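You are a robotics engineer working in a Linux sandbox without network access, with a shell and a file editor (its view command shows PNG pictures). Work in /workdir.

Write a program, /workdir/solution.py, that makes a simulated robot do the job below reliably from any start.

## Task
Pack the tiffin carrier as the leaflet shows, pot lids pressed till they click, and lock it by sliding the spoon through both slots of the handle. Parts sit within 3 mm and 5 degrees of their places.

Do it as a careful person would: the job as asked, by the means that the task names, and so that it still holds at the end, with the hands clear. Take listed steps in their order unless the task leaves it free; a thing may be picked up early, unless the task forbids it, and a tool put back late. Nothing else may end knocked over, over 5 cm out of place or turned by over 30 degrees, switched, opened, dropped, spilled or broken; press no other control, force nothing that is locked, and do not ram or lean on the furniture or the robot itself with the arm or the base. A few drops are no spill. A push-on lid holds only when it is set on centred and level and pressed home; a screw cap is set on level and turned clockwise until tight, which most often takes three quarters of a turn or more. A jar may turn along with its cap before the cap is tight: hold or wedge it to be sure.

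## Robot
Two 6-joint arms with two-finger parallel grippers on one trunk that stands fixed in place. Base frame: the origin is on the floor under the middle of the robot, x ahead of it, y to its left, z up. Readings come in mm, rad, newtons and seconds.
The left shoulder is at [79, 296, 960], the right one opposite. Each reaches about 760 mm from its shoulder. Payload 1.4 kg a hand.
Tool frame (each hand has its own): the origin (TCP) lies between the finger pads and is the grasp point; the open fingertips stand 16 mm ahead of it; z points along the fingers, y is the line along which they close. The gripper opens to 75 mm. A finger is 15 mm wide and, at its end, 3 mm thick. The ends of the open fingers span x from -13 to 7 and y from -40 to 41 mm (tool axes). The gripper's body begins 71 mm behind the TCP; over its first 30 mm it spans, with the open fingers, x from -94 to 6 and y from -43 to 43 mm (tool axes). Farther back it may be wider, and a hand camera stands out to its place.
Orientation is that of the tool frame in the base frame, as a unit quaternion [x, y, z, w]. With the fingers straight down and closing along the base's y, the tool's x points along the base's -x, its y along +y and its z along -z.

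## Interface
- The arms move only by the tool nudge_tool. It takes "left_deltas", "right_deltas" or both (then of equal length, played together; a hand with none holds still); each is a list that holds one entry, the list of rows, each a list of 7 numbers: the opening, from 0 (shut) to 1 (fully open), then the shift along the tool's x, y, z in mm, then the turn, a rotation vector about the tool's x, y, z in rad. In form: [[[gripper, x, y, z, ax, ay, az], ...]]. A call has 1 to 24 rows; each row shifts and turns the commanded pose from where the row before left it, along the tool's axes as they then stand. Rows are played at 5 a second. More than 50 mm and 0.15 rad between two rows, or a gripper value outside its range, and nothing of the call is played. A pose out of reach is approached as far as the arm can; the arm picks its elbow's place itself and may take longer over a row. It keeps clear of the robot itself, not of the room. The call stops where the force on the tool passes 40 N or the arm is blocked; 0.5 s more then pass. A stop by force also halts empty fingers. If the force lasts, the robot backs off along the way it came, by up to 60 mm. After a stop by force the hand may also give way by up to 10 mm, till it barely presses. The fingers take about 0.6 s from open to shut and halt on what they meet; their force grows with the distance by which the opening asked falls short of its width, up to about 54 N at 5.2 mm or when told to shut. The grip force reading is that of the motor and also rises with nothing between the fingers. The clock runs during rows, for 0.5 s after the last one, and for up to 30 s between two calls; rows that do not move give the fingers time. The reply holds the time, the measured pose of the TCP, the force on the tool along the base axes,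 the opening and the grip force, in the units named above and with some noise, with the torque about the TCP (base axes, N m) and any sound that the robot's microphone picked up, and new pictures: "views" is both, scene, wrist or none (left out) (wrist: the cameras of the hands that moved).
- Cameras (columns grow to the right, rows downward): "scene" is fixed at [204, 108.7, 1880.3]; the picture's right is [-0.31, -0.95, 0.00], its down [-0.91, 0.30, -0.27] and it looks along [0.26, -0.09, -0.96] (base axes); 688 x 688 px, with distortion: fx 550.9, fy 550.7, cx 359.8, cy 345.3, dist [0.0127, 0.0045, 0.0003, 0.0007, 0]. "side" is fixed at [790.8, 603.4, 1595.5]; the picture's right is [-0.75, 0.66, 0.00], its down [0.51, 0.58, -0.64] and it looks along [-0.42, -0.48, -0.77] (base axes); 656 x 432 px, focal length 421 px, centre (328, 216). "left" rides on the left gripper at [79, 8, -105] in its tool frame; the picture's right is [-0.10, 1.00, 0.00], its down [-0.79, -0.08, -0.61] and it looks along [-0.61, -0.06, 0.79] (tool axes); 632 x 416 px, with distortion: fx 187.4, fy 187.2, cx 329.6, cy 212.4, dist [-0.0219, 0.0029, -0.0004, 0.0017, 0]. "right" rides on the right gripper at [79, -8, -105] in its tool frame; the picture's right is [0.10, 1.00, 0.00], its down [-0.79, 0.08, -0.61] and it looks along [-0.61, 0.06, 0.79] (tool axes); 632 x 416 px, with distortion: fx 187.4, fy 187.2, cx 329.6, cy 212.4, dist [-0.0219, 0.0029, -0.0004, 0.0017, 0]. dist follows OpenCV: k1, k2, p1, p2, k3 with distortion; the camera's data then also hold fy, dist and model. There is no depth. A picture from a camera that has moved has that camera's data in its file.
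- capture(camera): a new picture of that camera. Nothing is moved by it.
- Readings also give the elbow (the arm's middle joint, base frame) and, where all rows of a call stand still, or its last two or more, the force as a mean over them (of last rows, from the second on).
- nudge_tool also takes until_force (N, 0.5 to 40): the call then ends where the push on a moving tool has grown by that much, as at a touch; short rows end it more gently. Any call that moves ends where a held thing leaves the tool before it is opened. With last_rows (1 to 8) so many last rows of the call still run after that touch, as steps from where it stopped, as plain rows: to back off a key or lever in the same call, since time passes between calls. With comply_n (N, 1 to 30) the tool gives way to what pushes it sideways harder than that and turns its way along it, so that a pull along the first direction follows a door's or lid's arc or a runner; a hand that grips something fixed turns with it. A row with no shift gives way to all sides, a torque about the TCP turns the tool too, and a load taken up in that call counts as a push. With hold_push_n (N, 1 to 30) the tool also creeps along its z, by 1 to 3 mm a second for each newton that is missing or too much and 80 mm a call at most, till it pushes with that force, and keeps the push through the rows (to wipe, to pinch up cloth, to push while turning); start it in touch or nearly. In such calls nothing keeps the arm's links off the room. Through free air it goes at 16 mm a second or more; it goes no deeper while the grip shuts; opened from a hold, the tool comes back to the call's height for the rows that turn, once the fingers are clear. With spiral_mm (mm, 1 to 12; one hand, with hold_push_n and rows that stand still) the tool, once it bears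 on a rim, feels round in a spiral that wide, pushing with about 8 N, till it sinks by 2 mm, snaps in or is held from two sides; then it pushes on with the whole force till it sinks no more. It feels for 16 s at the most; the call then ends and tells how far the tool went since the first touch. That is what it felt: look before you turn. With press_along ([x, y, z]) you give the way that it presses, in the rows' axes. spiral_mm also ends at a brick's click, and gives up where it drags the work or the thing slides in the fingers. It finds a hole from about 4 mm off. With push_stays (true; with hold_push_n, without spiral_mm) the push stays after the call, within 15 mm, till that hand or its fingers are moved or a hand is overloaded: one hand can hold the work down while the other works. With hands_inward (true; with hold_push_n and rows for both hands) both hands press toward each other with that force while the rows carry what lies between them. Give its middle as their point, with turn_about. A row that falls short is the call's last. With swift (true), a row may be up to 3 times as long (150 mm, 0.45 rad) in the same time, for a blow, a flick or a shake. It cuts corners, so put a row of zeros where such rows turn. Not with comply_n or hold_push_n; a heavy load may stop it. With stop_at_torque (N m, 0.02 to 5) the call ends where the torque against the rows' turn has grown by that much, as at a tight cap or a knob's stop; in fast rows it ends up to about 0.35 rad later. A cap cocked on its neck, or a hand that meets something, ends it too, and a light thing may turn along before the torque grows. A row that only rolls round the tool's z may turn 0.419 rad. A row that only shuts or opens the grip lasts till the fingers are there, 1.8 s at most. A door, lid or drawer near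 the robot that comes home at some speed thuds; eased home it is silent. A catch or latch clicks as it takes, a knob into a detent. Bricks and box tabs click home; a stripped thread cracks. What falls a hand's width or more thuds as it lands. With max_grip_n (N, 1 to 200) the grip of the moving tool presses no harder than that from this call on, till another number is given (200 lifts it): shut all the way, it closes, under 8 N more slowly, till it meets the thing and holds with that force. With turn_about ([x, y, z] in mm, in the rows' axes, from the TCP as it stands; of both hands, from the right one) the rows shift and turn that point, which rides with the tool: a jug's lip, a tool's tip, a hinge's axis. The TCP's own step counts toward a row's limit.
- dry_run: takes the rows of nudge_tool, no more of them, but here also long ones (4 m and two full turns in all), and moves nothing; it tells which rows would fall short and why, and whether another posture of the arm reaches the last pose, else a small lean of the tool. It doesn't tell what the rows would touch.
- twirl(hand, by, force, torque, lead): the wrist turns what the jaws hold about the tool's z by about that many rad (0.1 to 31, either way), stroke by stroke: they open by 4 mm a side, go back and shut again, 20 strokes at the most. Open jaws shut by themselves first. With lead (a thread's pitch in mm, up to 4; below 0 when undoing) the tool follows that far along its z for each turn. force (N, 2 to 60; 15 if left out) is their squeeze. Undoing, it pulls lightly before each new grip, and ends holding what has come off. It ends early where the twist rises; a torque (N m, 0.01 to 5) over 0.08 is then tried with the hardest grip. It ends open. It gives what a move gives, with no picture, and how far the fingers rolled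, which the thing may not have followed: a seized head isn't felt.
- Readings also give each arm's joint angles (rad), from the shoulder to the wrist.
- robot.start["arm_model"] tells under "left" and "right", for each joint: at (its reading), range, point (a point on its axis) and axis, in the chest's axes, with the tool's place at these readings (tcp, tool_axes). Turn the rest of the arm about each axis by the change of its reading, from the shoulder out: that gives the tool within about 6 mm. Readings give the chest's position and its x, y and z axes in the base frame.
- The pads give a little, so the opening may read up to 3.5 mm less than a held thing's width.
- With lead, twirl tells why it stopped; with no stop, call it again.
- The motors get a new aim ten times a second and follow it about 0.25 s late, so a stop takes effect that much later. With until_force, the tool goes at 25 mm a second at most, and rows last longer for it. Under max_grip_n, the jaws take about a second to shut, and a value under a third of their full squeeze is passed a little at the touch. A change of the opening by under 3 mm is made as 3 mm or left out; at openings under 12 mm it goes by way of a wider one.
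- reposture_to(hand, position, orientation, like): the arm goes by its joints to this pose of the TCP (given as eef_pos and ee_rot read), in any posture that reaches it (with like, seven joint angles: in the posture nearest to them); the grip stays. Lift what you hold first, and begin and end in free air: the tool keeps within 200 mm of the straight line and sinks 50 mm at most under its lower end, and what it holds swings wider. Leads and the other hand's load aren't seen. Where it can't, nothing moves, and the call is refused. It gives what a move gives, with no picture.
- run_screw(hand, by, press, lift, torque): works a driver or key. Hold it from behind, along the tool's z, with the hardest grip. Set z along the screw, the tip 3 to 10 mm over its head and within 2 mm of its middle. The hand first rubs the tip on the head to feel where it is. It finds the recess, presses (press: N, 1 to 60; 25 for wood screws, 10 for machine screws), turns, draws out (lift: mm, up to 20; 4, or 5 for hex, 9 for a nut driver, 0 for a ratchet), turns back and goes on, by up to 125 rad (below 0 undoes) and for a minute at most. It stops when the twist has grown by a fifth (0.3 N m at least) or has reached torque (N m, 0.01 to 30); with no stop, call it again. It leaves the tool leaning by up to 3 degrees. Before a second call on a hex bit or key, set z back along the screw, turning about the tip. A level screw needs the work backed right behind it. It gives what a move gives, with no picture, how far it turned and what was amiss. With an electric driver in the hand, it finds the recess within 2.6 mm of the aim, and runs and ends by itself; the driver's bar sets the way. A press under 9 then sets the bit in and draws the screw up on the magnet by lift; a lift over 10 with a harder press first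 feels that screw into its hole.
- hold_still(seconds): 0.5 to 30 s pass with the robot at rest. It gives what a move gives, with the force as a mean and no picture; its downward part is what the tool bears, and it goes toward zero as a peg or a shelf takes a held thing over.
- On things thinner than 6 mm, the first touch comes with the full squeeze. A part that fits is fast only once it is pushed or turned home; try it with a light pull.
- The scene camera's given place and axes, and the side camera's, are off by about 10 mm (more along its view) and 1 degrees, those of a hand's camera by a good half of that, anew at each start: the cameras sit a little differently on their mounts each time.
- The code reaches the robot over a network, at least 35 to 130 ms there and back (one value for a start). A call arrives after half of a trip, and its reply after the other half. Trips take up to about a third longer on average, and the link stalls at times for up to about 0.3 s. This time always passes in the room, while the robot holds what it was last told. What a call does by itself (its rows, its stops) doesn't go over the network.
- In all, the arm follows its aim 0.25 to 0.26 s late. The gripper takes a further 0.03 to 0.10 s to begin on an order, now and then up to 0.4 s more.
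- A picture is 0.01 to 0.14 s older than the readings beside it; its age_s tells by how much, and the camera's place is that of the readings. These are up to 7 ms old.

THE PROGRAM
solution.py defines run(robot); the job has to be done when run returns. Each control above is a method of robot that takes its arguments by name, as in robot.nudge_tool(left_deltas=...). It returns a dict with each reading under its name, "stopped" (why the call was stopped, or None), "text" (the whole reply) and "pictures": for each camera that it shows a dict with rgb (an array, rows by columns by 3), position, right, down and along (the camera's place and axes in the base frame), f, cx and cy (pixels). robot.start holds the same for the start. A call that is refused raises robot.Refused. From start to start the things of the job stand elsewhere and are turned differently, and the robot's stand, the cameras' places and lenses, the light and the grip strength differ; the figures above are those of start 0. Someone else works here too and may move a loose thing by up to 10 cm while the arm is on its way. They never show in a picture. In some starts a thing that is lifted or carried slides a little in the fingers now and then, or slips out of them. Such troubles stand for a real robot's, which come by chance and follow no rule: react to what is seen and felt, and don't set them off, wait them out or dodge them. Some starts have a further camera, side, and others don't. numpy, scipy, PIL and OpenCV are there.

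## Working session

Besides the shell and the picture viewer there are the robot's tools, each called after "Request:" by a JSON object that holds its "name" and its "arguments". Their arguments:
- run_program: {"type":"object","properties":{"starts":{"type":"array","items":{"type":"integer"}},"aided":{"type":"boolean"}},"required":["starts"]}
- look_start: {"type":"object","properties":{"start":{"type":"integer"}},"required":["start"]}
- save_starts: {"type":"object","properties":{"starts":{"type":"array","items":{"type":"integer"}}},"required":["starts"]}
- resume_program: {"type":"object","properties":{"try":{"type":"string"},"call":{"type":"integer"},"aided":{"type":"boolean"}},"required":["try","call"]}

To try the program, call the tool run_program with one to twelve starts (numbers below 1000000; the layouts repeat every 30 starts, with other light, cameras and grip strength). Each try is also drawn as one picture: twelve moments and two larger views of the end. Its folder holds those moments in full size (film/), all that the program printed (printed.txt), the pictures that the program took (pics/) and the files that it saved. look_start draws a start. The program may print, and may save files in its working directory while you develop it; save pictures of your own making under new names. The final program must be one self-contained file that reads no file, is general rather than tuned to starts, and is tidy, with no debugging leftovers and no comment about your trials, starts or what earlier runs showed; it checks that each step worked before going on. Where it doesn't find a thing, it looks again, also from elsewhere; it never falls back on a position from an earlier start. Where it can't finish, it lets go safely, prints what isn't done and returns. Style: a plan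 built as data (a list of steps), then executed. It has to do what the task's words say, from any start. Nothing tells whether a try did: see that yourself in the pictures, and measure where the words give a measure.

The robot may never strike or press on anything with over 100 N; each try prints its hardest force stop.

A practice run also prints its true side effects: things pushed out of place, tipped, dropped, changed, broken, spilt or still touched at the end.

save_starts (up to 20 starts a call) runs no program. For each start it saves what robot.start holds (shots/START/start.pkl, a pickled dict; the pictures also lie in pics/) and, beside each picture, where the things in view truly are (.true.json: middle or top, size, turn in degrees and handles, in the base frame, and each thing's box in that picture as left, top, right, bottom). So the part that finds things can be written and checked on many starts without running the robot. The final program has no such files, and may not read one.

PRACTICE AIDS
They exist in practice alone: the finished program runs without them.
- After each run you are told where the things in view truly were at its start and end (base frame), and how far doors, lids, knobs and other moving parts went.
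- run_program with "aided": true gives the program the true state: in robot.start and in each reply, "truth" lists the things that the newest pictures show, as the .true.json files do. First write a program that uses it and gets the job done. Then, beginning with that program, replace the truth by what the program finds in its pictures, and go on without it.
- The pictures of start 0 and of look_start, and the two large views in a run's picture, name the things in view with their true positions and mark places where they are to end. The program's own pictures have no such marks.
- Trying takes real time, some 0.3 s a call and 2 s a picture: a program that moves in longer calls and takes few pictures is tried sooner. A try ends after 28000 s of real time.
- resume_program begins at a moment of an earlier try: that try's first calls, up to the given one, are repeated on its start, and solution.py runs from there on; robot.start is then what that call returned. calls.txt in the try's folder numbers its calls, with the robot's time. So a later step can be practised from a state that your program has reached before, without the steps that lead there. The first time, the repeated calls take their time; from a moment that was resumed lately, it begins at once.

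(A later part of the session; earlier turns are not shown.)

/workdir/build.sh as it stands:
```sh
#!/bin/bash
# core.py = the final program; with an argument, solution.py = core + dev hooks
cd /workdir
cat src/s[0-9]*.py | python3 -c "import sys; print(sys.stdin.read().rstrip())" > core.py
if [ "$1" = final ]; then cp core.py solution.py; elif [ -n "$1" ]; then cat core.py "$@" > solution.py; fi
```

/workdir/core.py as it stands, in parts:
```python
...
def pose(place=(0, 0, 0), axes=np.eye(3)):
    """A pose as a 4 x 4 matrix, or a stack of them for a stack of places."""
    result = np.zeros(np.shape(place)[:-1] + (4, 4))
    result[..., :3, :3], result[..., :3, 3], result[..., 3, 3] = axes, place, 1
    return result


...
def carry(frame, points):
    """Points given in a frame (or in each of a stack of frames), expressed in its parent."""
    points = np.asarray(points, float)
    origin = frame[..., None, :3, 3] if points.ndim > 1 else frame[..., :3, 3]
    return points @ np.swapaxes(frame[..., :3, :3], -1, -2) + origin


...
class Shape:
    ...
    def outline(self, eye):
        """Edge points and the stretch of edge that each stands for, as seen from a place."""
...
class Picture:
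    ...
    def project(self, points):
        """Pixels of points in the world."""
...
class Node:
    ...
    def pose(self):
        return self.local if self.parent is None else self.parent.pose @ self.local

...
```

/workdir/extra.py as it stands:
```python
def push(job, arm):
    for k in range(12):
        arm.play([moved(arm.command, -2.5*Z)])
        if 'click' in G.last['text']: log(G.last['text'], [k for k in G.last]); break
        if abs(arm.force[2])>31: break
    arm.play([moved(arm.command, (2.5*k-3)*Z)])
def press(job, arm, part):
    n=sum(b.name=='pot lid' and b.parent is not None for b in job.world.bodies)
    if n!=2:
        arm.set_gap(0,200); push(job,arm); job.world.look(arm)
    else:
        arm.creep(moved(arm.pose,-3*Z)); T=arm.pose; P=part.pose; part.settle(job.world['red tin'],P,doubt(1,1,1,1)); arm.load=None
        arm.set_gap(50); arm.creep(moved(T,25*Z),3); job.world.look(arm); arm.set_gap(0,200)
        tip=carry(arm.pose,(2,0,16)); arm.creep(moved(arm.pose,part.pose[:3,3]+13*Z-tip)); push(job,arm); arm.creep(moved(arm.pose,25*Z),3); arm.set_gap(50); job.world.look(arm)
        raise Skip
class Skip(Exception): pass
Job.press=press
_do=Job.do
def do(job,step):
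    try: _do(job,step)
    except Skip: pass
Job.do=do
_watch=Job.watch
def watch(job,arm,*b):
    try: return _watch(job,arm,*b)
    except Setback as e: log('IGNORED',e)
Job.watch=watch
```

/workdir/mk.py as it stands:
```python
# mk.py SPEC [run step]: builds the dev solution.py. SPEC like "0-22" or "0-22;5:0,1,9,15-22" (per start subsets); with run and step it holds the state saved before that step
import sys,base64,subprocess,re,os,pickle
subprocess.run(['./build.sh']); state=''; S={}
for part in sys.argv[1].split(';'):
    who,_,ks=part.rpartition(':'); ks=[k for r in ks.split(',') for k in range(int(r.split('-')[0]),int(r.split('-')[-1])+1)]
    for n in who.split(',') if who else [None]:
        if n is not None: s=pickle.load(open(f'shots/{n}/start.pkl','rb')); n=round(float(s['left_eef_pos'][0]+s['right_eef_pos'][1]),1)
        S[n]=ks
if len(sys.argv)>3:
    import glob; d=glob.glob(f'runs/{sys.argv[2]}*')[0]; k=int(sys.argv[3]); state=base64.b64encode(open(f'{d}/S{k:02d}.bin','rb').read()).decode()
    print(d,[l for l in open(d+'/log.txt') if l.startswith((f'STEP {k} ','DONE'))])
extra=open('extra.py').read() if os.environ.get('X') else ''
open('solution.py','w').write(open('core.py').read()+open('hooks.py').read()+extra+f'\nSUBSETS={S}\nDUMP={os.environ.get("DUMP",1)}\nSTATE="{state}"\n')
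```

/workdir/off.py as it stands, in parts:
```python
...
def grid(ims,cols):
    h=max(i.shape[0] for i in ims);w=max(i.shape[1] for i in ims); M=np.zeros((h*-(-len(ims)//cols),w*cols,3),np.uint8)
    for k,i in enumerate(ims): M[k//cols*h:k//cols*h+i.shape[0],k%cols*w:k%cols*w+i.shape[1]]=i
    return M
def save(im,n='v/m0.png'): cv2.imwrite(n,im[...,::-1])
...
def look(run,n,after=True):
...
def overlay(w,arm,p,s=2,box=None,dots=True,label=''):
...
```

```bash
cd /workdir; cat ov.py; cat > ov2.py <<'EOF'
# ov2.py scale cols run:look[:body[:half]] ... crops around a body (default whole picture), with and without dots
from off import *
s=float(sys.argv[1]); ims=[]
for a in sys.argv[3:]:
    a=a.split(':'); w,arm,p,_=look(a[0],int(a[1])); box=None
    if len(a)>2:
        B=[b for b in w.bodies if b.name==a[2].replace('_',' ')]; b=min(B,key=lambda b:np.linalg.norm(b.pose[:3,3]-(arm.pose[:3,3] if arm else 0)))
        h=int(a[3]) if len(a)>3 else 60; c=p.project(carry(b.pose,b.shape.outline(np.array([0,0,900.]))[0])).mean(0); x=int(np.clip(c[0],h,p.width-h)); y=int(np.clip(c[1],h,p.height-h)); box=(x-h,y-h,x+h,y+h)
    for d in ([False,True] if os.environ.get('RAW') else [True]): ims.append(overlay(w,arm,p,s,box,d,':'.join(a[:2])))
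save(grid(ims,int(sys.argv[2])))
EOF
RAW=1 python3 ov2.py 3 4 018_start7:15:pot:55 018_start0:17:pot:55 018_start2:23:orange_laddoo:55 018_start2:25:orange_laddoo:55; sed -n '/^STEP 11 /,/^STEP 12 /p' runs/018_start2/log.txt | grep -v '^   c' | cut -c1-220 | head -40
```

```text
# ov.py run scale cols looks...   (env BOX=x0,y0,x1,y1; a look as -n draws no dots)
from off import *
box=tuple(map(int,os.environ['BOX'].split(','))) if 'BOX' in os.environ else None
save(grid([overlay(*look(sys.argv[1],abs(int(n)))[:3],float(sys.argv[2]),box,int(n)>0,n) for n in sys.argv[4:]],int(sys.argv[3])))
STEP 11 orange laddoo call 93 real 322 cpu 25 {'nud': (72, 255), 'cap': (21, 41)}
 WAY orange laddoo right cost 15.6 drop 20 from [ 529. -343.  759.] pick h20 p40 r-10 put h69 p41 r-10 grip [-6.6  1.8 27.7]
  LOOK 22 c98 r hand[-1.6 0.5 0.3 -0.1 0.1 0.1] fg0.61  | orange laddoo 144 s0.41 c0.9 d[-0.5 -0.1 -0.0 0.0 0.0 -0.0]
  LOOK 23 c100 r hand[-0.0 0.4 0.0 -0.1 -0.0 -0.1] fg0.61  | white laddoo 144 s0.17 c1.0 d[-0.0 0.2 0.0 0.0 -0.0 0.0] | orange laddoo 108 s0.24 c0.1 d[-0.0 -0.0 0.0 0.0 0.0 0.0] | orange laddoo 144 s0.41 c1.0 d[-0.4 -0.6
  LOOK 24 c109 r hand[0.8 -1.2 -1.5 0.2 0.2 -0.0] fg0.44  | frame 486 s0.32 c-1.0 d[-0.3 -0.6 -0.1 -0.0 -0.0 -0.0] | orange laddoo 99 s0.34 c0.2 d[-0.5 0.2 0.4 0.0 -0.0 0.0]
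  LOOK 25 c109 r hand[0.1 -0.1 -0.1 0.0 -0.0 0.0] fg0.44  | frame 483 s0.32 c-1.0 d[0.0 -0.2 0.0 -0.0 -0.0 -0.0] | orange laddoo 96 s0.37 c0.2 d[-1.2 0.1 0.5 0.0 -0.0 0.0]
!! orange laddoo: the orange laddoo is not where it was
 locate ['orange laddoo'] 1
  LOOK 26 c118 scene  | frame 205 s0.27 c-1.0 d[-0.0 -0.3 0.0 0.0 -0.0 -0.0] | pot 133 s0.20 c1.0 d[0.0 -0.1 -0.0 0.0 -0.0 0.0] | orange laddoo 67 s0.64 c1.0 d[0.4 1.5 -0.0 0.0 0.0 0.0]
  LOOK 27 c120 r hand[-0.0 0.1 -0.3 -0.2 0.0 0.0] fg0.59  | frame 751 s0.34 c-1.0 d[-0.0 0.0 0.1 -0.0 0.0 0.0] | orange laddoo 54 s0.51 c1.0 d[-0.0 -0.0 -0.0 0.0 -0.0 0.0]
 WAY orange laddoo right cost 15.9 drop 24 from [ 530.4 -343.5  759. ] pick h-10 p40 r-10 put h68 p41 r-10 grip [-6.6  1.8 27.7]
  LOOK 28 c124 r hand[-0.5 0.9 0.6 -0.1 0.0 0.0] fg0.53  | orange laddoo 144 s0.38 c0.8 d[-0.7 -0.1 -0.0 -0.0 0.0 0.0]
  LOOK 29 c130 r hand[0.9 -0.8 -0.3 0.2 0.1 0.0] fg0.45  | frame 479 s0.35 c-1.0 d[-0.0 0.2 0.0 -0.0 -0.0 0.1] | orange laddoo 93 s0.33 c0.2 d[-0.4 0.3 0.5 0.0 -0.0 -0.0]
  LOOK 30 c130 r hand[0.1 -0.1 -0.1 0.0 -0.0 0.0] fg0.45  | frame 479 s0.35 c-1.0 d[0.1 -0.2 0.0 0.0 -0.0 -0.0] | orange laddoo 93 s0.34 c0.2 d[-1.3 0.2 0.6 0.0 -0.0 -0.0]
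!! orange laddoo: the orange laddoo is not where it was
 locate ['orange laddoo'] 1
  LOOK 31 c139 scene  | frame 203 s0.28 c-1.0 d[-0.0 -0.2 0.0 0.0 -0.0 -0.0] | pot 133 s0.21 c1.0 d[0.0 -0.0 -0.0 0.0 -0.0 0.0] | orange laddoo 67 s0.64 c1.0 d[0.0 -0.3 -0.0 0.0 0.0 0.0]
  LOOK 32 c141 r hand[0.2 -0.0 -0.2 -0.1 0.0 -0.0] fg0.59  | frame 754 s0.34 c-1.0 d[-0.0 -0.0 0.0 -0.0 0.0 -0.0] | orange laddoo 54 s0.51 c1.0 d[-0.0 0.0 -0.0 0.0 0.0 0.0]
 WAY orange laddoo right cost 16.7 drop 24 from [ 533.  -345.2  759. ] pick h10 p40 r-10 put h68 p41 r-10 grip [-6.6  1.8 27.7]
  LOOK 33 c145 r hand[-0.0 -0.5 0.0 -0.0 0.0 0.0] fg0.51  | orange laddoo 144 s0.39 c1.0 d[-0.6 0.0 -0.0 -0.0 0.0 -0.0]
  LOOK 34 c147 r hand[-0.1 -0.0 -0.1 -0.0 -0.0 0.0] fg0.50  | red tin 153 s0.17 c-1.0 d[-0.0 0.0 0.0 -0.0 -0.0 0.0] | green tin 203 s0.20 c-1.0 d[-0.0 0.0 -0.0 -0.0 -0.0 -0.0] | white laddoo 144 s0.08 c0.9 d[0.0 0.0 0.0 
  LOOK 35 c154 r hand[-0.3 0.8 -0.2 -0.1 -0.1 -0.1] fg0.45  | frame 468 s0.35 c-1.0 d[0.1 -0.6 0.0 0.0 -0.0 -0.1] | orange laddoo 93 s0.35 c0.1 d[-0.4 0.3 0.7 0.0 -0.0 0.0]
  LOOK 36 c154 r hand[-0.1 0.1 0.0 -0.0 -0.0 -0.0] fg0.45  | frame 463 s0.35 c-1.0 d[-0.0 0.1 0.0 0.0 -0.0 0.0] | orange laddoo 93 s0.37 c0.1 d[-1.1 0.1 0.5 0.0 -0.0 0.0]
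!! orange laddoo: the orange laddoo is not where it was
 locate ['orange laddoo'] 1
  LOOK 37 c163 scene  | frame 201 s0.30 c-1.0 d[0.0 -0.0 0.0 -0.0 -0.0 -0.0] | pot 133 s0.21 c1.0 d[0.0 -0.0 -0.0 0.0 -0.0 -0.0] | orange laddoo 67 s0.62 c1.0 d[-0.3 -0.0 -0.0 0.0 0.0 0.0]
  LOOK 38 c165 r hand[-0.3 0.0 -0.0 -0.1 0.1 -0.1] fg0.58  | frame 752 s0.33 c-1.0 d[-0.0 0.0 0.0 -0.0 0.0 0.0] | orange laddoo 54 s0.48 c1.0 d[-0.0 -0.0 -0.0 0.0 0.0 0.0]
 WAY orange laddoo right cost 16.3 drop 24 from [ 459.8 -343.4  758.9] pick h20 p40 r-10 put h68 p41 r-10 grip [-6.6  1.8 27.7]
  LOOK 39 c169 r hand[-0.3 0.4 -0.3 -0.0 -0.1 0.1] fg0.63  | orange laddoo 144 s0.49 c0.9 d[-0.6 0.2 0.0 -0.0 0.0 -0.0]
  LOOK 40 c176 r hand[0.0 0.1 -0.1 -0.0 -0.0 -0.1] fg0.43  | frame 507 s0.35 c-1.0 d[-0.0 0.1 0.0 0.0 -0.0 0.0] | orange laddoo 93 s0.35 c0.2 d[-0.3 0.3 0.8 0.0 -0.0 0.0]
  LOOK 41 c176 r hand[-0.0 0.0 0.0 -0.0 -0.0 -0.0] fg0.44  | red tin 108 s0.08 c-1.0 d[-0.0 -0.0 -0.0 -0.0 0.0 0.0] | frame 498 s0.35 c-1.0 d[0.0 0.1 0.0 0.0 -0.0 0.0] | orange laddoo 93 s0.37 c0.2 d[-1.1 0.1 0.5 0.0 -0.
!! orange laddoo: the orange laddoo is not where it was
 locate ['orange laddoo'] 1
  LOOK 42 c185 scene  | frame 198 s0.30 c-1.0 d[0.1 -0.0 0.0 0.0 -0.0 -0.0] | pot 133 s0.22 c1.0 d[0.0 0.0 -0.0 0.0 -0.0 -0.0] | orange laddoo 66 s0.63 c1.0 d[-1.0 -0.8 0.0 0.0 0.0 0.0]
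  LOOK 43 c187 r hand[0.0 0.3 -0.1 -0.1 -0.0 -0.3] fg0.59  | frame 751 s0.34 c-1.0 d[-0.0 -0.0 0.0 -0.0 0.0 0.0] | orange laddoo 63 s0.59 c1.0 d[-0.1 -0.0 -0.0 0.0 0.0 0.0]
 WAY orange laddoo right cost 16.1 drop 16 from [ 532.7 -348.2  758.9] pick h-50 p50 r0 put h38 p51 r0 grip [-8.2  0.  26.6]
  LOOK 44 c191 r hand[0.2 -0.9 0.5 0.1 -0.0 0.1] fg0.43  | orange laddoo 144 s0.43 c0.4 d[-0.9 -0.1 -0.1 -0.0 0.0 0.0]
  LOOK 45 c193 r hand[0.0 -0.2 -0.1 0.0 0.0 -0.0] fg0.42  | leaflet 141 s0.09 c-1.0 d[-0.0 -0.0 0.0 0.0 -0.0 0.0] | orange laddoo 144 s0.45 c0.4 d[-0.4 0.7 -0.0 -0.0 -0.0 0.0]
  LOOK 46 c200 r hand[-0.1 -0.8 0.1 0.1 -0.1 -0.0] fg0.56  | leaflet 139 s0.16 c-1.0 d[0.0 -0.0 -0.0 -0.0 0.0 -0.0] | frame 694 s0.39 c-1.0 d[0.1 1.0 -0.0 -0.1 0.0 0.1] | orange laddoo 93 s0.52 c0.2 d[-0.1 0.1 0.5 -0.0 0
  LOOK 47 c204 r hand[0.5 -0.3 -0.2 0.0 0.0 -0.0] fg0.54  | frame 565 s0.47 c-1.0 d[-0.3 -0.2 -0.0 0.0 -0.0 -0.3] | orange laddoo 93 s0.39 c0.4 d[-0.2 -0.1 0.0 0.0 0.0 -0.0]
```

```bash
cd /workdir && ls && wc -l src/*.py hooks.py mk.py
```

```text
a1.py
a2.py
build.sh
cal.json
cal.pkl
cal.py
calshapes.py
cams.pkl
core.py
crop.py
dev.py
e1.py
e2.py
e3.py
e4.py
e5.py
e6.py
e7.py
ed.py
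explib.py
extra.py
fit0.py
fs.py
fs2.py
fs3.py
g1.pkl
g1.py
geo.py
hooks.py
kin.py
m1.py
m2.py
m3.py
mk.py
mont.py
off.py
ov.py
ov2.py
params.json
pics
reg.pkl
runs
sc.py
sc2.py
sc3.py
shots
solution.py
src
src_old1
start0
t.py
tp.py
ts.py
tsv.py
tw.py
v
  274 src/s1_geometry.py
  219 src/s2_parts.py
  127 src/s3_pictures.py
   70 src/s4_arms.py
  236 src/s5_belief.py
   72 src/s6_search.py
  278 src/s7_world.py
  108 src/s8_planning.py
  392 src/s9_job.py
  111 hooks.py
   13 mk.py
 1900 total
```

```bash
cd /workdir && cat src/s1*.py src/s2*.py
```

```text
"""Packs the tiffin carrier as its leaflet shows and locks it with the spoon.

Every part is known by its shape. The program finds the parts in its pictures, keeps one estimate of
where they, the hands and the cameras truly are, and works through PLAN step by step. Lengths are in mm.
"""
from dataclasses import dataclass, replace
from functools import cached_property, lru_cache
from itertools import permutations, product

import cv2
import numpy as np
from scipy.sparse.csgraph import dijkstra
from scipy.spatial.transform import Rotation

# ---------------------------------------------------------------- geometry

X, Y, Z = np.eye(3)
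STILL = np.eye(4)[None]


def pose(place=(0, 0, 0), axes=np.eye(3)):
    """A pose as a 4 x 4 matrix, or a stack of them for a stack of places."""
    result = np.zeros(np.shape(place)[:-1] + (4, 4))
    result[..., :3, :3], result[..., :3, 3], result[..., 3, 3] = axes, place, 1
    return result


def shift(x=0.0, y=0.0, z=0.0):
    return pose((x, y, z))


def turn(axis, degrees):
    return from_vector(np.r_[0, 0, 0, axis * np.radians(degrees)])


def from_vector(six):
    """The pose of a shift and a rotation vector."""
    axes = Rotation.from_rotvec(six[..., 3:].reshape(-1, 3)).as_matrix()
    return pose(six[..., :3], axes.reshape(six.shape[:-1] + (3, 3)))


def to_vector(frame):
    return np.r_[frame[:3, 3], Rotation.from_matrix(frame[:3, :3]).as_rotvec()]


def inverse(frame):
    return np.linalg.inv(frame)


def carry(frame, points):
    """Points given in a frame (or in each of a stack of frames), expressed in its parent."""
    points = np.asarray(points, float)
    origin = frame[..., None, :3, 3] if points.ndim > 1 else frame[..., :3, 3]
    return points @ np.swapaxes(frame[..., :3, :3], -1, -2) + origin


def moved(frame, offset):
    """The frame, shifted along its parent's axes."""
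    return pose(offset) @ frame


def unit(vectors):
    vectors = np.asarray(vectors, float)
    return vectors / np.maximum(np.linalg.norm(vectors, axis=-1, keepdims=True), 1e-12)


def dot(a, b):
    return (a * b).sum(-1)


def yaw_of(frame):
    return np.degrees(np.arctan2(frame[1, 0] - frame[0, 1], frame[0, 0] + frame[1, 1]))


def tilt_of(frame):
    return np.degrees(np.arccos(np.clip(frame[2, 2], -1, 1)))


def apart(a, b):
    """The distance and the angle in degrees between two poses."""
    six = to_vector(inverse(a) @ b)
    return np.linalg.norm(six[:3]), np.degrees(np.linalg.norm(six[3:]))


def between(a, b, step, degrees):
    """Even steps on the straight way from pose a (left out) to pose b."""
    distance, angle = apart(a, b)
    count = int(max(1, np.ceil(distance / step), np.ceil(angle / degrees)))
    return a @ from_vector(np.outer(np.arange(1, count + 1) / count, to_vector(inverse(a) @ b)))


def headings(step, span=360):
    """Turns about z, a step apart, that cover a span of degrees."""
    return np.array([turn(Z, angle) for angle in np.arange(-span / 2, span / 2, step)])


def adjoint(frame):
    """Maps a small motion in the frame's own axes to a twist about the world's origin."""
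    result = np.zeros((6, 6))
    result[:3, :3] = result[3:, 3:] = frame[:3, :3]
    result[:3, 3:] = np.cross(frame[:3, 3], frame[:3, :3].T).T
    return result


def pointing(heading, pitch, roll=0.0):
    """A tool that points down, leaned forward by pitch and sideways by roll, then turned to a heading."""
    return turn(Z, heading) @ turn(X, roll) @ turn(Y, 180 - pitch)


# ---------------------------------------------------------------- shapes

@dataclass
class Solid:
    """A box (half sizes) or a tube along z (inner radius, outer radius, half height), padded all round."""
    frame: np.ndarray
    is_tube: bool
    size: np.ndarray
    padding: float = 0.0

    def placed(self, frame):
        return Solid(frame @ self.frame, self.is_tube, self.size, self.padding)

    def half_extent(self):
        return (self.size[[1, 1, 2]] if self.is_tube else self.size) + self.padding

    @cached_property
    def bounds(self):
        """The middle and the half sizes of an upright box around the solid."""
        return self.frame[:3, 3], np.abs(self.frame[:3, :3]) @ self.half_extent()

    def distance(self, points):
        """How far points lie outside of the solid (negative inside)."""
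        local = (points - self.frame[:3, 3]) @ self.frame[:3, :3]
        if self.is_tube:
            inner, outer, half = self.size
            radius = np.hypot(local[:, 0], local[:, 1])
            across = np.maximum(radius - outer, inner - radius) if inner else radius - outer
            beyond = np.c_[across, np.abs(local[:, 2]) - half]
        else:
            beyond = np.abs(local) - self.size
        return np.linalg.norm(np.maximum(beyond, 0), axis=1) + np.minimum(beyond.max(1), 0) - self.padding

    def hides(self, eye, points):
        """Which points lie behind the solid, seen from the eye."""
        start = (eye - self.frame[:3, 3]) @ self.frame[:3, :3]
        way = (points - eye) @ self.frame[:3, :3] + 1e-9
        half = np.maximum(self.size + 0.68 * self.padding - 0.25, 0.05)
        ends = (np.stack([-half, half])[:, None] - start) / way
        enter, leave = np.maximum(ends.min(0), 0), np.minimum(ends.max(0), 1)
        if not self.is_tube:
            return enter.max(1) < leave.min(1)

        def crossings(radius):
            a, b = dot(way[:, :2], way[:, :2]), way[:, :2] @ start[:2]
            root = np.sqrt(np.maximum(b * b - a * (start[:2] @ start[:2] - radius ** 2), 0))
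            return (-b - root) / a, (-b + root) / a

        first, last = crossings(half[1])
        enter, leave = np.maximum(enter[:, 2], first), np.minimum(leave[:, 2], last)
        first, last = crossings(self.size[0] + 0.25 if self.size[0] else 0)
        return (enter < leave) & ~((enter >= first) & (leave <= last))

    def balls(self):
        """Points with radii that stand for the solid when it is carried past other things."""
        def spread(half):
            return np.linspace(-half, half, int(np.ceil(half / 5)) + 1)

        if self.is_tube:
            radius, angles = self.size[1], np.linspace(0, 2 * np.pi, int(self.size[1] * 0.6) + 2)[1:]
            points = [(radius * np.cos(a), radius * np.sin(a), z) for a in angles for z in spread(self.size[2])]
        else:
            points = list(product(*map(spread, self.size)))
        return np.c_[carry(self.frame, points), np.full(len(points), self.padding)]


def hidden_by(solids, eye, points):
    """Which of the points lie behind one of the solids."""
    hidden = np.zeros(len(points), bool)
    length = np.linalg.norm(points - eye, axis=1)
    sight = (points - eye) / length[:, None]
    for solid in solids:
        way, reach = solid.frame[:3, 3] - eye, np.linalg.norm(solid.half_extent())
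        along = sight @ way
        near = np.flatnonzero((way @ way - along ** 2 < reach ** 2) & (along < length + reach) & ~hidden)
        if len(near):
            hidden[near] = solid.hides(eye, points[near])
    return hidden


class Shape:
    """The edges and colours by which a thing shows in pictures, and the solids that it fills.

    No other thing on the table can come within `radius` of its origin. `rests` are the poses in which it
    is sought there, `turns` leave it as it is, and `shown` tells which of its six motions can be seen.
    """

    SPACING = 2.5

    def __init__(self, radius=0.0, rests=STILL, turns=STILL, shown=(1, 1, 1, 1, 1, 1)):
        self.radius, self.rests, self.turns, self.shown = radius, rests, turns, np.array(shown)
        self.points = np.zeros((0, 3))
        self.spans = np.zeros((0, 3))
        self.rods = []
        self.globes = []
        self.solids = []
        self.colour = None
        self.spots = self.around = np.zeros((0, 3))

    def path(self, corners, closed=False, spacing=SPACING):
        corners = np.asarray(corners, float)
        if closed:
            corners = np.r_[corners, corners[:1]]
        for a, b in zip(corners[:-1], corners[1:]):
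            count = max(1, round(np.linalg.norm(b - a) / spacing))
            self.points = np.r_[self.points, a + np.outer((np.arange(count) + 0.5) / count, b - a)]
            self.spans = np.r_[self.spans, np.tile((b - a) / count, (count, 1))]

    def circle(self, frame, radius, stretch=1.0):
        count = max(16, round(2 * np.pi * radius / self.SPACING))
        angle = (np.arange(count) + 0.5) * 2 * np.pi / count
        cos, sin, scale = np.cos(angle), np.sin(angle), [radius * stretch, radius, 0]
        self.points = np.r_[self.points, carry(frame, np.c_[cos, sin, cos] * scale)]
        self.spans = np.r_[self.spans, np.c_[-sin, cos, cos] * scale * 2 * np.pi / count @ frame[:3, :3].T]

    def rectangle(self, frame, half_x, half_y, spacing=SPACING):
        corners = np.array([[-1, -1, 0], [1, -1, 0], [1, 1, 0], [-1, 1, 0]]) * [half_x, half_y, 0]
        self.path(carry(frame, corners), closed=True, spacing=spacing)

    def rod(self, a, b, radius):
        self.rods.append((np.array(a, float), np.array(b, float), radius))

    def box(self, low, high, frame=np.eye(4)):
        low, high = np.array(low, float), np.array(high, float)
        self.solids.append(Solid(frame @ pose((low + high) / 2), False, np.abs(high - low) / 2))

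    def tube(self, inner, outer, low, high, frame=np.eye(4), padding=0.0):
        size = np.array([inner, outer, (high - low) / 2])
        self.solids.append(Solid(frame @ shift(z=(low + high) / 2), True, size, padding))

    def paint(self, colour, spots, around=()):
        """The thing has this colour at the spots, and what lies around it has not."""
        self.colour, self.spots, self.around = colour, np.array(spots, float), np.array(around, float).reshape(-1, 3)

    def outline(self, eye):
        """Edge points and the stretch of edge that each stands for, as seen from a place."""
        points, spans = [self.points], [self.spans]
        for a, b, radius in self.rods:
            axis = unit(b - a)
            out = eye - a - axis * ((eye - a) @ axis)
            if np.linalg.norm(out) < 1.05 * radius:
                continue
            cos = radius / np.linalg.norm(out)
            count = max(1, round(np.linalg.norm(b - a) / self.SPACING))
            middle = a + np.outer((np.arange(count) + 0.5) / count, b - a)
            for sin in np.sqrt(1 - cos ** 2) * np.array([-1, 1]):
                points.append(middle + radius * (cos * unit(out) + sin * np.cross(axis, unit(out))))
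                spans.append(np.tile((b - a) / count, (count, 1)))
        for centre, radii in self.globes:
            out = (eye - centre) / radii
            cos = min(0.9, 1 / np.linalg.norm(out))
            sin = np.sqrt(1 - cos ** 2)
            u = unit(np.cross(out, [0.31, 0.83, 0.02]))
            v = np.cross(unit(out), u)
            angle = np.arange(48)[:, None] * np.pi / 24
            points.append(centre + radii * (cos * unit(out) + sin * (np.cos(angle) * u + np.sin(angle) * v)))
            spans.append(radii * sin * np.pi / 24 * (np.cos(angle) * v - np.sin(angle) * u))
        return np.concatenate(points), np.concatenate(spans)


def ring(radius, z, count=12):
    angle = (np.arange(count) + 0.5) * 2 * np.pi / count
    return np.c_[radius * np.cos(angle), radius * np.sin(angle), np.full(count, z)]


# ---------------------------------------------------------------- the parts
# Each part's origin is the middle of its underside; y runs from strap to strap.

HALF_TURNS, ANY_TURN = headings(180), headings(10)
ROUND = dict(turns=ANY_TURN, shown=(1, 1, 1, 1, 1, 0))
ALONG_Y = turn(X, -90)
TIN_RADIUS, TIN_BORE, TIN_HEIGHT, TIN_FLOOR, TIN_PITCH = 66.0, 62.8, 56.0, 3.0, 50.0
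FRAME_FLOOR, STRAP_INSIDE, STRAP_OUTSIDE, STRAP_TOP = 3.7, 67.6, 70.4, 210.7
TIN_BAND = ring(TIN_RADIUS, 23, 24)
SEATS = [turn(Z, angle) @ shift(34.0, 0, TIN_FLOOR) for angle in (0, 120, 240)]


def frame_shape():
    shape = Shape(60, headings(4, 180), HALF_TURNS)
    shape.circle(shift(z=7), 65.4)
    shape.circle(shift(z=7), TIN_BORE)
    shape.tube(0, TIN_BORE, 0, FRAME_FLOOR)
    shape.tube(TIN_BORE, 65.4, 0, 7)
    for side in HALF_TURNS:
        for y in STRAP_INSIDE, STRAP_OUTSIDE:
            half = np.array([[13, y, 10], [13, y, 199], [8.3, y, STRAP_TOP]])
            shape.path(carry(side, np.r_[half, half[::-1] * [-1, 1, 1]]))
            shape.rectangle(side @ shift(0, y, 182.5) @ ALONG_Y, 7, 3.3)
        shape.box((-13, STRAP_INSIDE, 0), (13, STRAP_OUTSIDE, 200), side)
        shape.box((-9, STRAP_INSIDE, 200), (9, STRAP_OUTSIDE, STRAP_TOP), side)
    shape.paint("steel", np.r_[ring(8, FRAME_FLOOR), ring(52, FRAME_FLOOR)], ring(76, 4))
    return shape


def tin_shape(colour):
    shape = Shape(60, headings(6, 180), STILL if colour == "red" else HALF_TURNS)
    for radius, z in (TIN_RADIUS, TIN_HEIGHT), (TIN_BORE, TIN_HEIGHT), (TIN_RADIUS, 34.2), (TIN_RADIUS, 12.6):
        shape.circle(shift(z=z), radius)
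    shape.rod((0, 0, 12), (0, 0, 54), TIN_RADIUS)
    shape.tube(TIN_BORE, TIN_RADIUS, 6, TIN_HEIGHT)
    shape.tube(0, 61, 0, TIN_FLOOR)
    shape.tube(58, 62, TIN_FLOOR, 7)
    for side in HALF_TURNS:
        for x, y, z in (17.4, 75.8, 50), (14.8, 73.2, 50), (17.4, 75.8, 40.2):
            shape.path(carry(side, [(-x, 65, z), (-x, y, z), (x, y, z), (x, 65, z)]), spacing=1.8)
        shape.box((-17.5, 73.2, 40), (17.5, 76, 50), side)
        shape.box((-17.5, 65, 40), (-15, 76, 50), side)
        shape.box((15, 65, 40), (17.5, 76, 50), side)
    if colour == "red":
        for seat in SEATS:
            shape.circle(seat @ shift(z=3), 22.2)
    if colour == "yellow":
        for x in -51, -17, 17, 51:
            shape.box((x - 1.2, -28, TIN_FLOOR), (x + 1.2, 28, 10))
    shape.paint("steel", ring(64.5, TIN_HEIGHT), ring(73, TIN_HEIGHT))
    return shape


def pot_shape():
    shape = Shape(18, **ROUND)
    shape.circle(shift(z=35), 20)
    shape.circle(shift(z=35), 18)
    shape.rod((0, 0, 3), (0, 0, 34), 20)
    shape.tube(18.2, 20, 0, 35)
    shape.tube(0, 18.2, 0, 29.4)
    shape.paint("chutney", ring(9, 29.5), ring(27, 29.5))
    return shape


def pot_lid_shape():
    shape = Shape(20, **ROUND)
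    shape.circle(shift(z=11.3), 22.7)
    shape.circle(shift(z=0.3), 22.7)
    shape.tube(0, 22.7, 0, 11)
    shape.paint("blue", ring(15, 11), ring(30, 8))
    return shape


def divider_shape():
    shape = Shape(30, headings(5, 90), headings(90))
    for angle in 45, -45:
        blade = turn(Z, angle)
        shape.rectangle(blade @ shift(z=36), 60, 1.3)
        shape.box((-60, -1.3, 0), (60, 1.3, 36), blade)
        for x in -60, 60:
            shape.path(carry(blade, [(x, 0, 1), (x, 0, 35)]))
    return shape


def laddoo_shape(colour):
    shape = Shape(16, turns=ANY_TURN, shown=(1, 1, 1, 0, 0, 0))
    shape.globes.append((np.array([0, 0, 17.7]), np.array([19, 19, 17.7])))
    shape.tube(0, 0.7, 17.7, 17.7, padding=18)
    shape.paint(colour, ring(10, 32.5), ring(26, 17.7))
    return shape


def roll_shape():
    shape = Shape(9, headings(10, 180), HALF_TURNS, shown=(1, 1, 1, 1, 0, 1))
    shape.rod((0, -32, 10.3), (0, 32, 10.3), 10.5)
    for y in -35.5, 35.5:
        shape.circle(shift(0, y, 10.3) @ ALONG_Y, 9.5)
    shape.tube(0, 9.5, -35, 35, shift(z=10.3) @ ALONG_Y, padding=1)
    shape.paint("white", [(0, y, 20.8) for y in range(-28, 29, 7)], ring(1, 10.3) * [19, 50, 1])
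    return shape


def lid_shape():
    shape = Shape(50, np.r_[STILL, headings(30) @ shift(z=21) @ turn(X, 21)], **ROUND)
    shape.circle(shift(z=8), TIN_RADIUS)
    shape.circle(shift(z=24), 14.2)
    shape.tube(0, TIN_RADIUS, 5.5, 8)
    shape.tube(0, 61, 0, 5.5)
    shape.tube(0, 14.2, 8, 24)
    shape.paint("black", ring(8, 24), ring(35, 8))
    return shape


def handle_shape():
    shape = Shape(15, headings(6, 180), HALF_TURNS)
    shape.rod((0, -37, 70.3), (0, 37, 70.3), 8.5)
    shape.tube(0, 8.5, -38, 38, shift(z=70.3) @ ALONG_Y)
    for side in HALF_TURNS:
        shape.circle(side @ shift(0, 38, 70.3) @ ALONG_Y, 8.5)
        shape.rectangle(side @ shift(0, 69.3, 42.8), 17.3, 5.6)
        shape.rectangle(side @ shift(0, 75, 13.5) @ ALONG_Y, 8.5, 4.5)
        for x, y in product((-17.3, 17.3), (63.7, 74.9)):
            shape.path(carry(side, [(x, y, 1), (x, y, 42)]))
        shape.box((-17.3, 63.7, 0), (17.3, 74.9, 42.8), side)
        shape.box((-2.5, 38, 68), (2.5, 66, 73), side)
        shape.box((-2.5, 64, 43), (2.5, 71, 70), side)
    shape.paint("black", [(0, y, 78.8) for y in range(-32, 33, 8)], ring(1, 70.3) * [19, 58, 1])
    return shape


def spoon_shape():
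    """Its origin lies under the middle of the shank, with the bowl toward -y."""
    shape = Shape(10, headings(3) @ shift(z=15.7))
    half = np.array([[5.1, -61, 2.5], [5.1, 101, 2.5], [0.5, 113, 2.5]])
    shape.path(np.r_[half, half[::-1] * [-1, 1, 1]])
    shape.circle(shift(0, -88.2, 4), 25.5, stretch=17 / 25.5)
    shape.box((-5.1, -64, 0), (5.1, 104, 2.5))
    shape.box((-2, 104, 0), (2, 113, 2.5))
    for y in -80, -96:
        shape.tube(0, 16, -4, 3.5, shift(y=y))
    shape.paint("steel", [(0, y, 3.6) for y in range(-100, 100, 8)], ring(1, 2.5) * [25, 130, 1])
    return shape


def leaflet_shape():
    shape = Shape(0, headings(2, 60))
    sheet = shift(z=5) @ turn(Y, -60) @ shift(150.5)
    shape.rectangle(sheet, 150.5, 210.5, spacing=7)
    shape.box((-150.5, -210.5, -3), (150.5, 210.5, 0), sheet)
    shape.paint("white", carry(sheet, list(product((-147, -140), range(-200, 201, 50), [0]))))
    return shape


# ---------------------------------------------------------------- the gripper, in its tool frame

# Cuts through a finger: z, x of its back edge, its thickness. Its front edge is straight.
FINGER = np.array([[16, -3, 2.8], [14, -5, 3.1], [8, -11.7, 4.2], [0, -19.8, 5.5], [-10, -28.1, 7.2],
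                   [-22, -38, 12], [-34, -51, 17], [-44, -68, 21], [-52, -94, 24.1], [-63, -94, 24.1]])
FINGER_FRONT = 7.0
PALM = np.array(list(product((-94, 8), (-46, 46), (-62, -88))), float)
MOTOR = np.array(list(product((-70, -15), (-29, 29), (-88, -130))), float)
CAMERA_BALLS = np.array([(x, 0, -120, 7) for x in range(-10, 81, 10)] + [(90, 0, -113, 27)], float)


def finger_cuts(gap):
    """The corners of the cuts through both fingers, as (finger, cut, corner, xyz)."""
    cuts = np.array([list(product((back, FINGER_FRONT), (gap / 2, gap / 2 + thickness), [z]))
                     for z, back, thickness in FINGER])
    return np.array([cuts, cuts * [1, -1, 1]])


@lru_cache
def gripper_balls(gap):
    """Points with radii that cover the fingers, the palm, the motor and the camera."""
    balls = []
    for z in np.r_[16:-28:-4, -28:-64:-7]:
        back, thickness = (np.interp(-z, -FINGER[:, 0], FINGER[:, column]) for column in (1, 2))
        x = FINGER_FRONT - 0.35 * thickness
        while True:
            radius = np.interp(x, (back, FINGER_FRONT), (min(thickness, 8), thickness)) / 2
            balls += [(max(x, back + 0.7 * radius), side * (gap / 2 + radius), z, radius) for side in (-1, 1)]
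            if x < back + 0.7 * radius:
                break
            x -= radius + 2
    width = max(46, gap / 2 + 24) - 11
    balls += list(product(np.linspace(-83, -3, 7), np.linspace(-width, width, 6), [-75], [14]))
    balls += [(-84, 0, -96, 16)] + [(-44, 0, z, 30) for z in range(-100, -201, -20)]
    return np.r_[np.array(balls, float), CAMERA_BALLS]


def gripper_shape(gap, side):
    """The edges of the fingers that their own camera sees. The two grippers mirror each other."""
    shape = Shape()
    front = np.c_[np.full(8, 6.9), FINGER[1:9, 2], FINGER[1:9, 0]]
    back = np.c_[FINGER[1:6, 1], (10.4 - FINGER[1:6, 0]) / 22.5, FINGER[1:6, 0]]
    edges = [(sign, edge) for sign in (1, -1) for edge in [front] + [back] * (gap > 40)]
    edges.append((1, np.array([[7.5, 5, -60.9], [7.5, 20, -60.9]])))
    if gap > 60:
        edges += [(1, np.array([[3, 24.15, -61.1], [-14, 24.15, -61.1]])),
                  (-1, np.array([[7.8, -8, -62.9], [7.8, -33, -62.9]])),
                  (-1, np.array([[4.6, -35.1, -64], [4.6, -35.1, -69]]))]
    for sign, edge in edges:
        shape.path((edge + [0, gap / 2, 0]) * [1, -sign * side, 1], spacing=2)
    return shape


def pinch(depth, pitch):
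    """The tool's pose when its pads reach that deep below a level edge along x, centred on the origin."""
    cos, sin = np.cos(np.radians(pitch)), np.sin(np.radians(pitch))
    front = FINGER[0, 0] - (depth + min(sin, 0) * 10) / cos
    span = (26.8 - 0.92 * front) / (cos + 0.92 * sin)
    return pointing(0, pitch) @ shift(span / 2 * cos - FINGER_FRONT, 0, -front - span / 2 * sin)


def nip(x, z, pitch):
    """The tool's pose when the spot (x, z) of its pads lies beside the origin."""
    return pointing(0, pitch) @ shift(-x, 0, -z)
```

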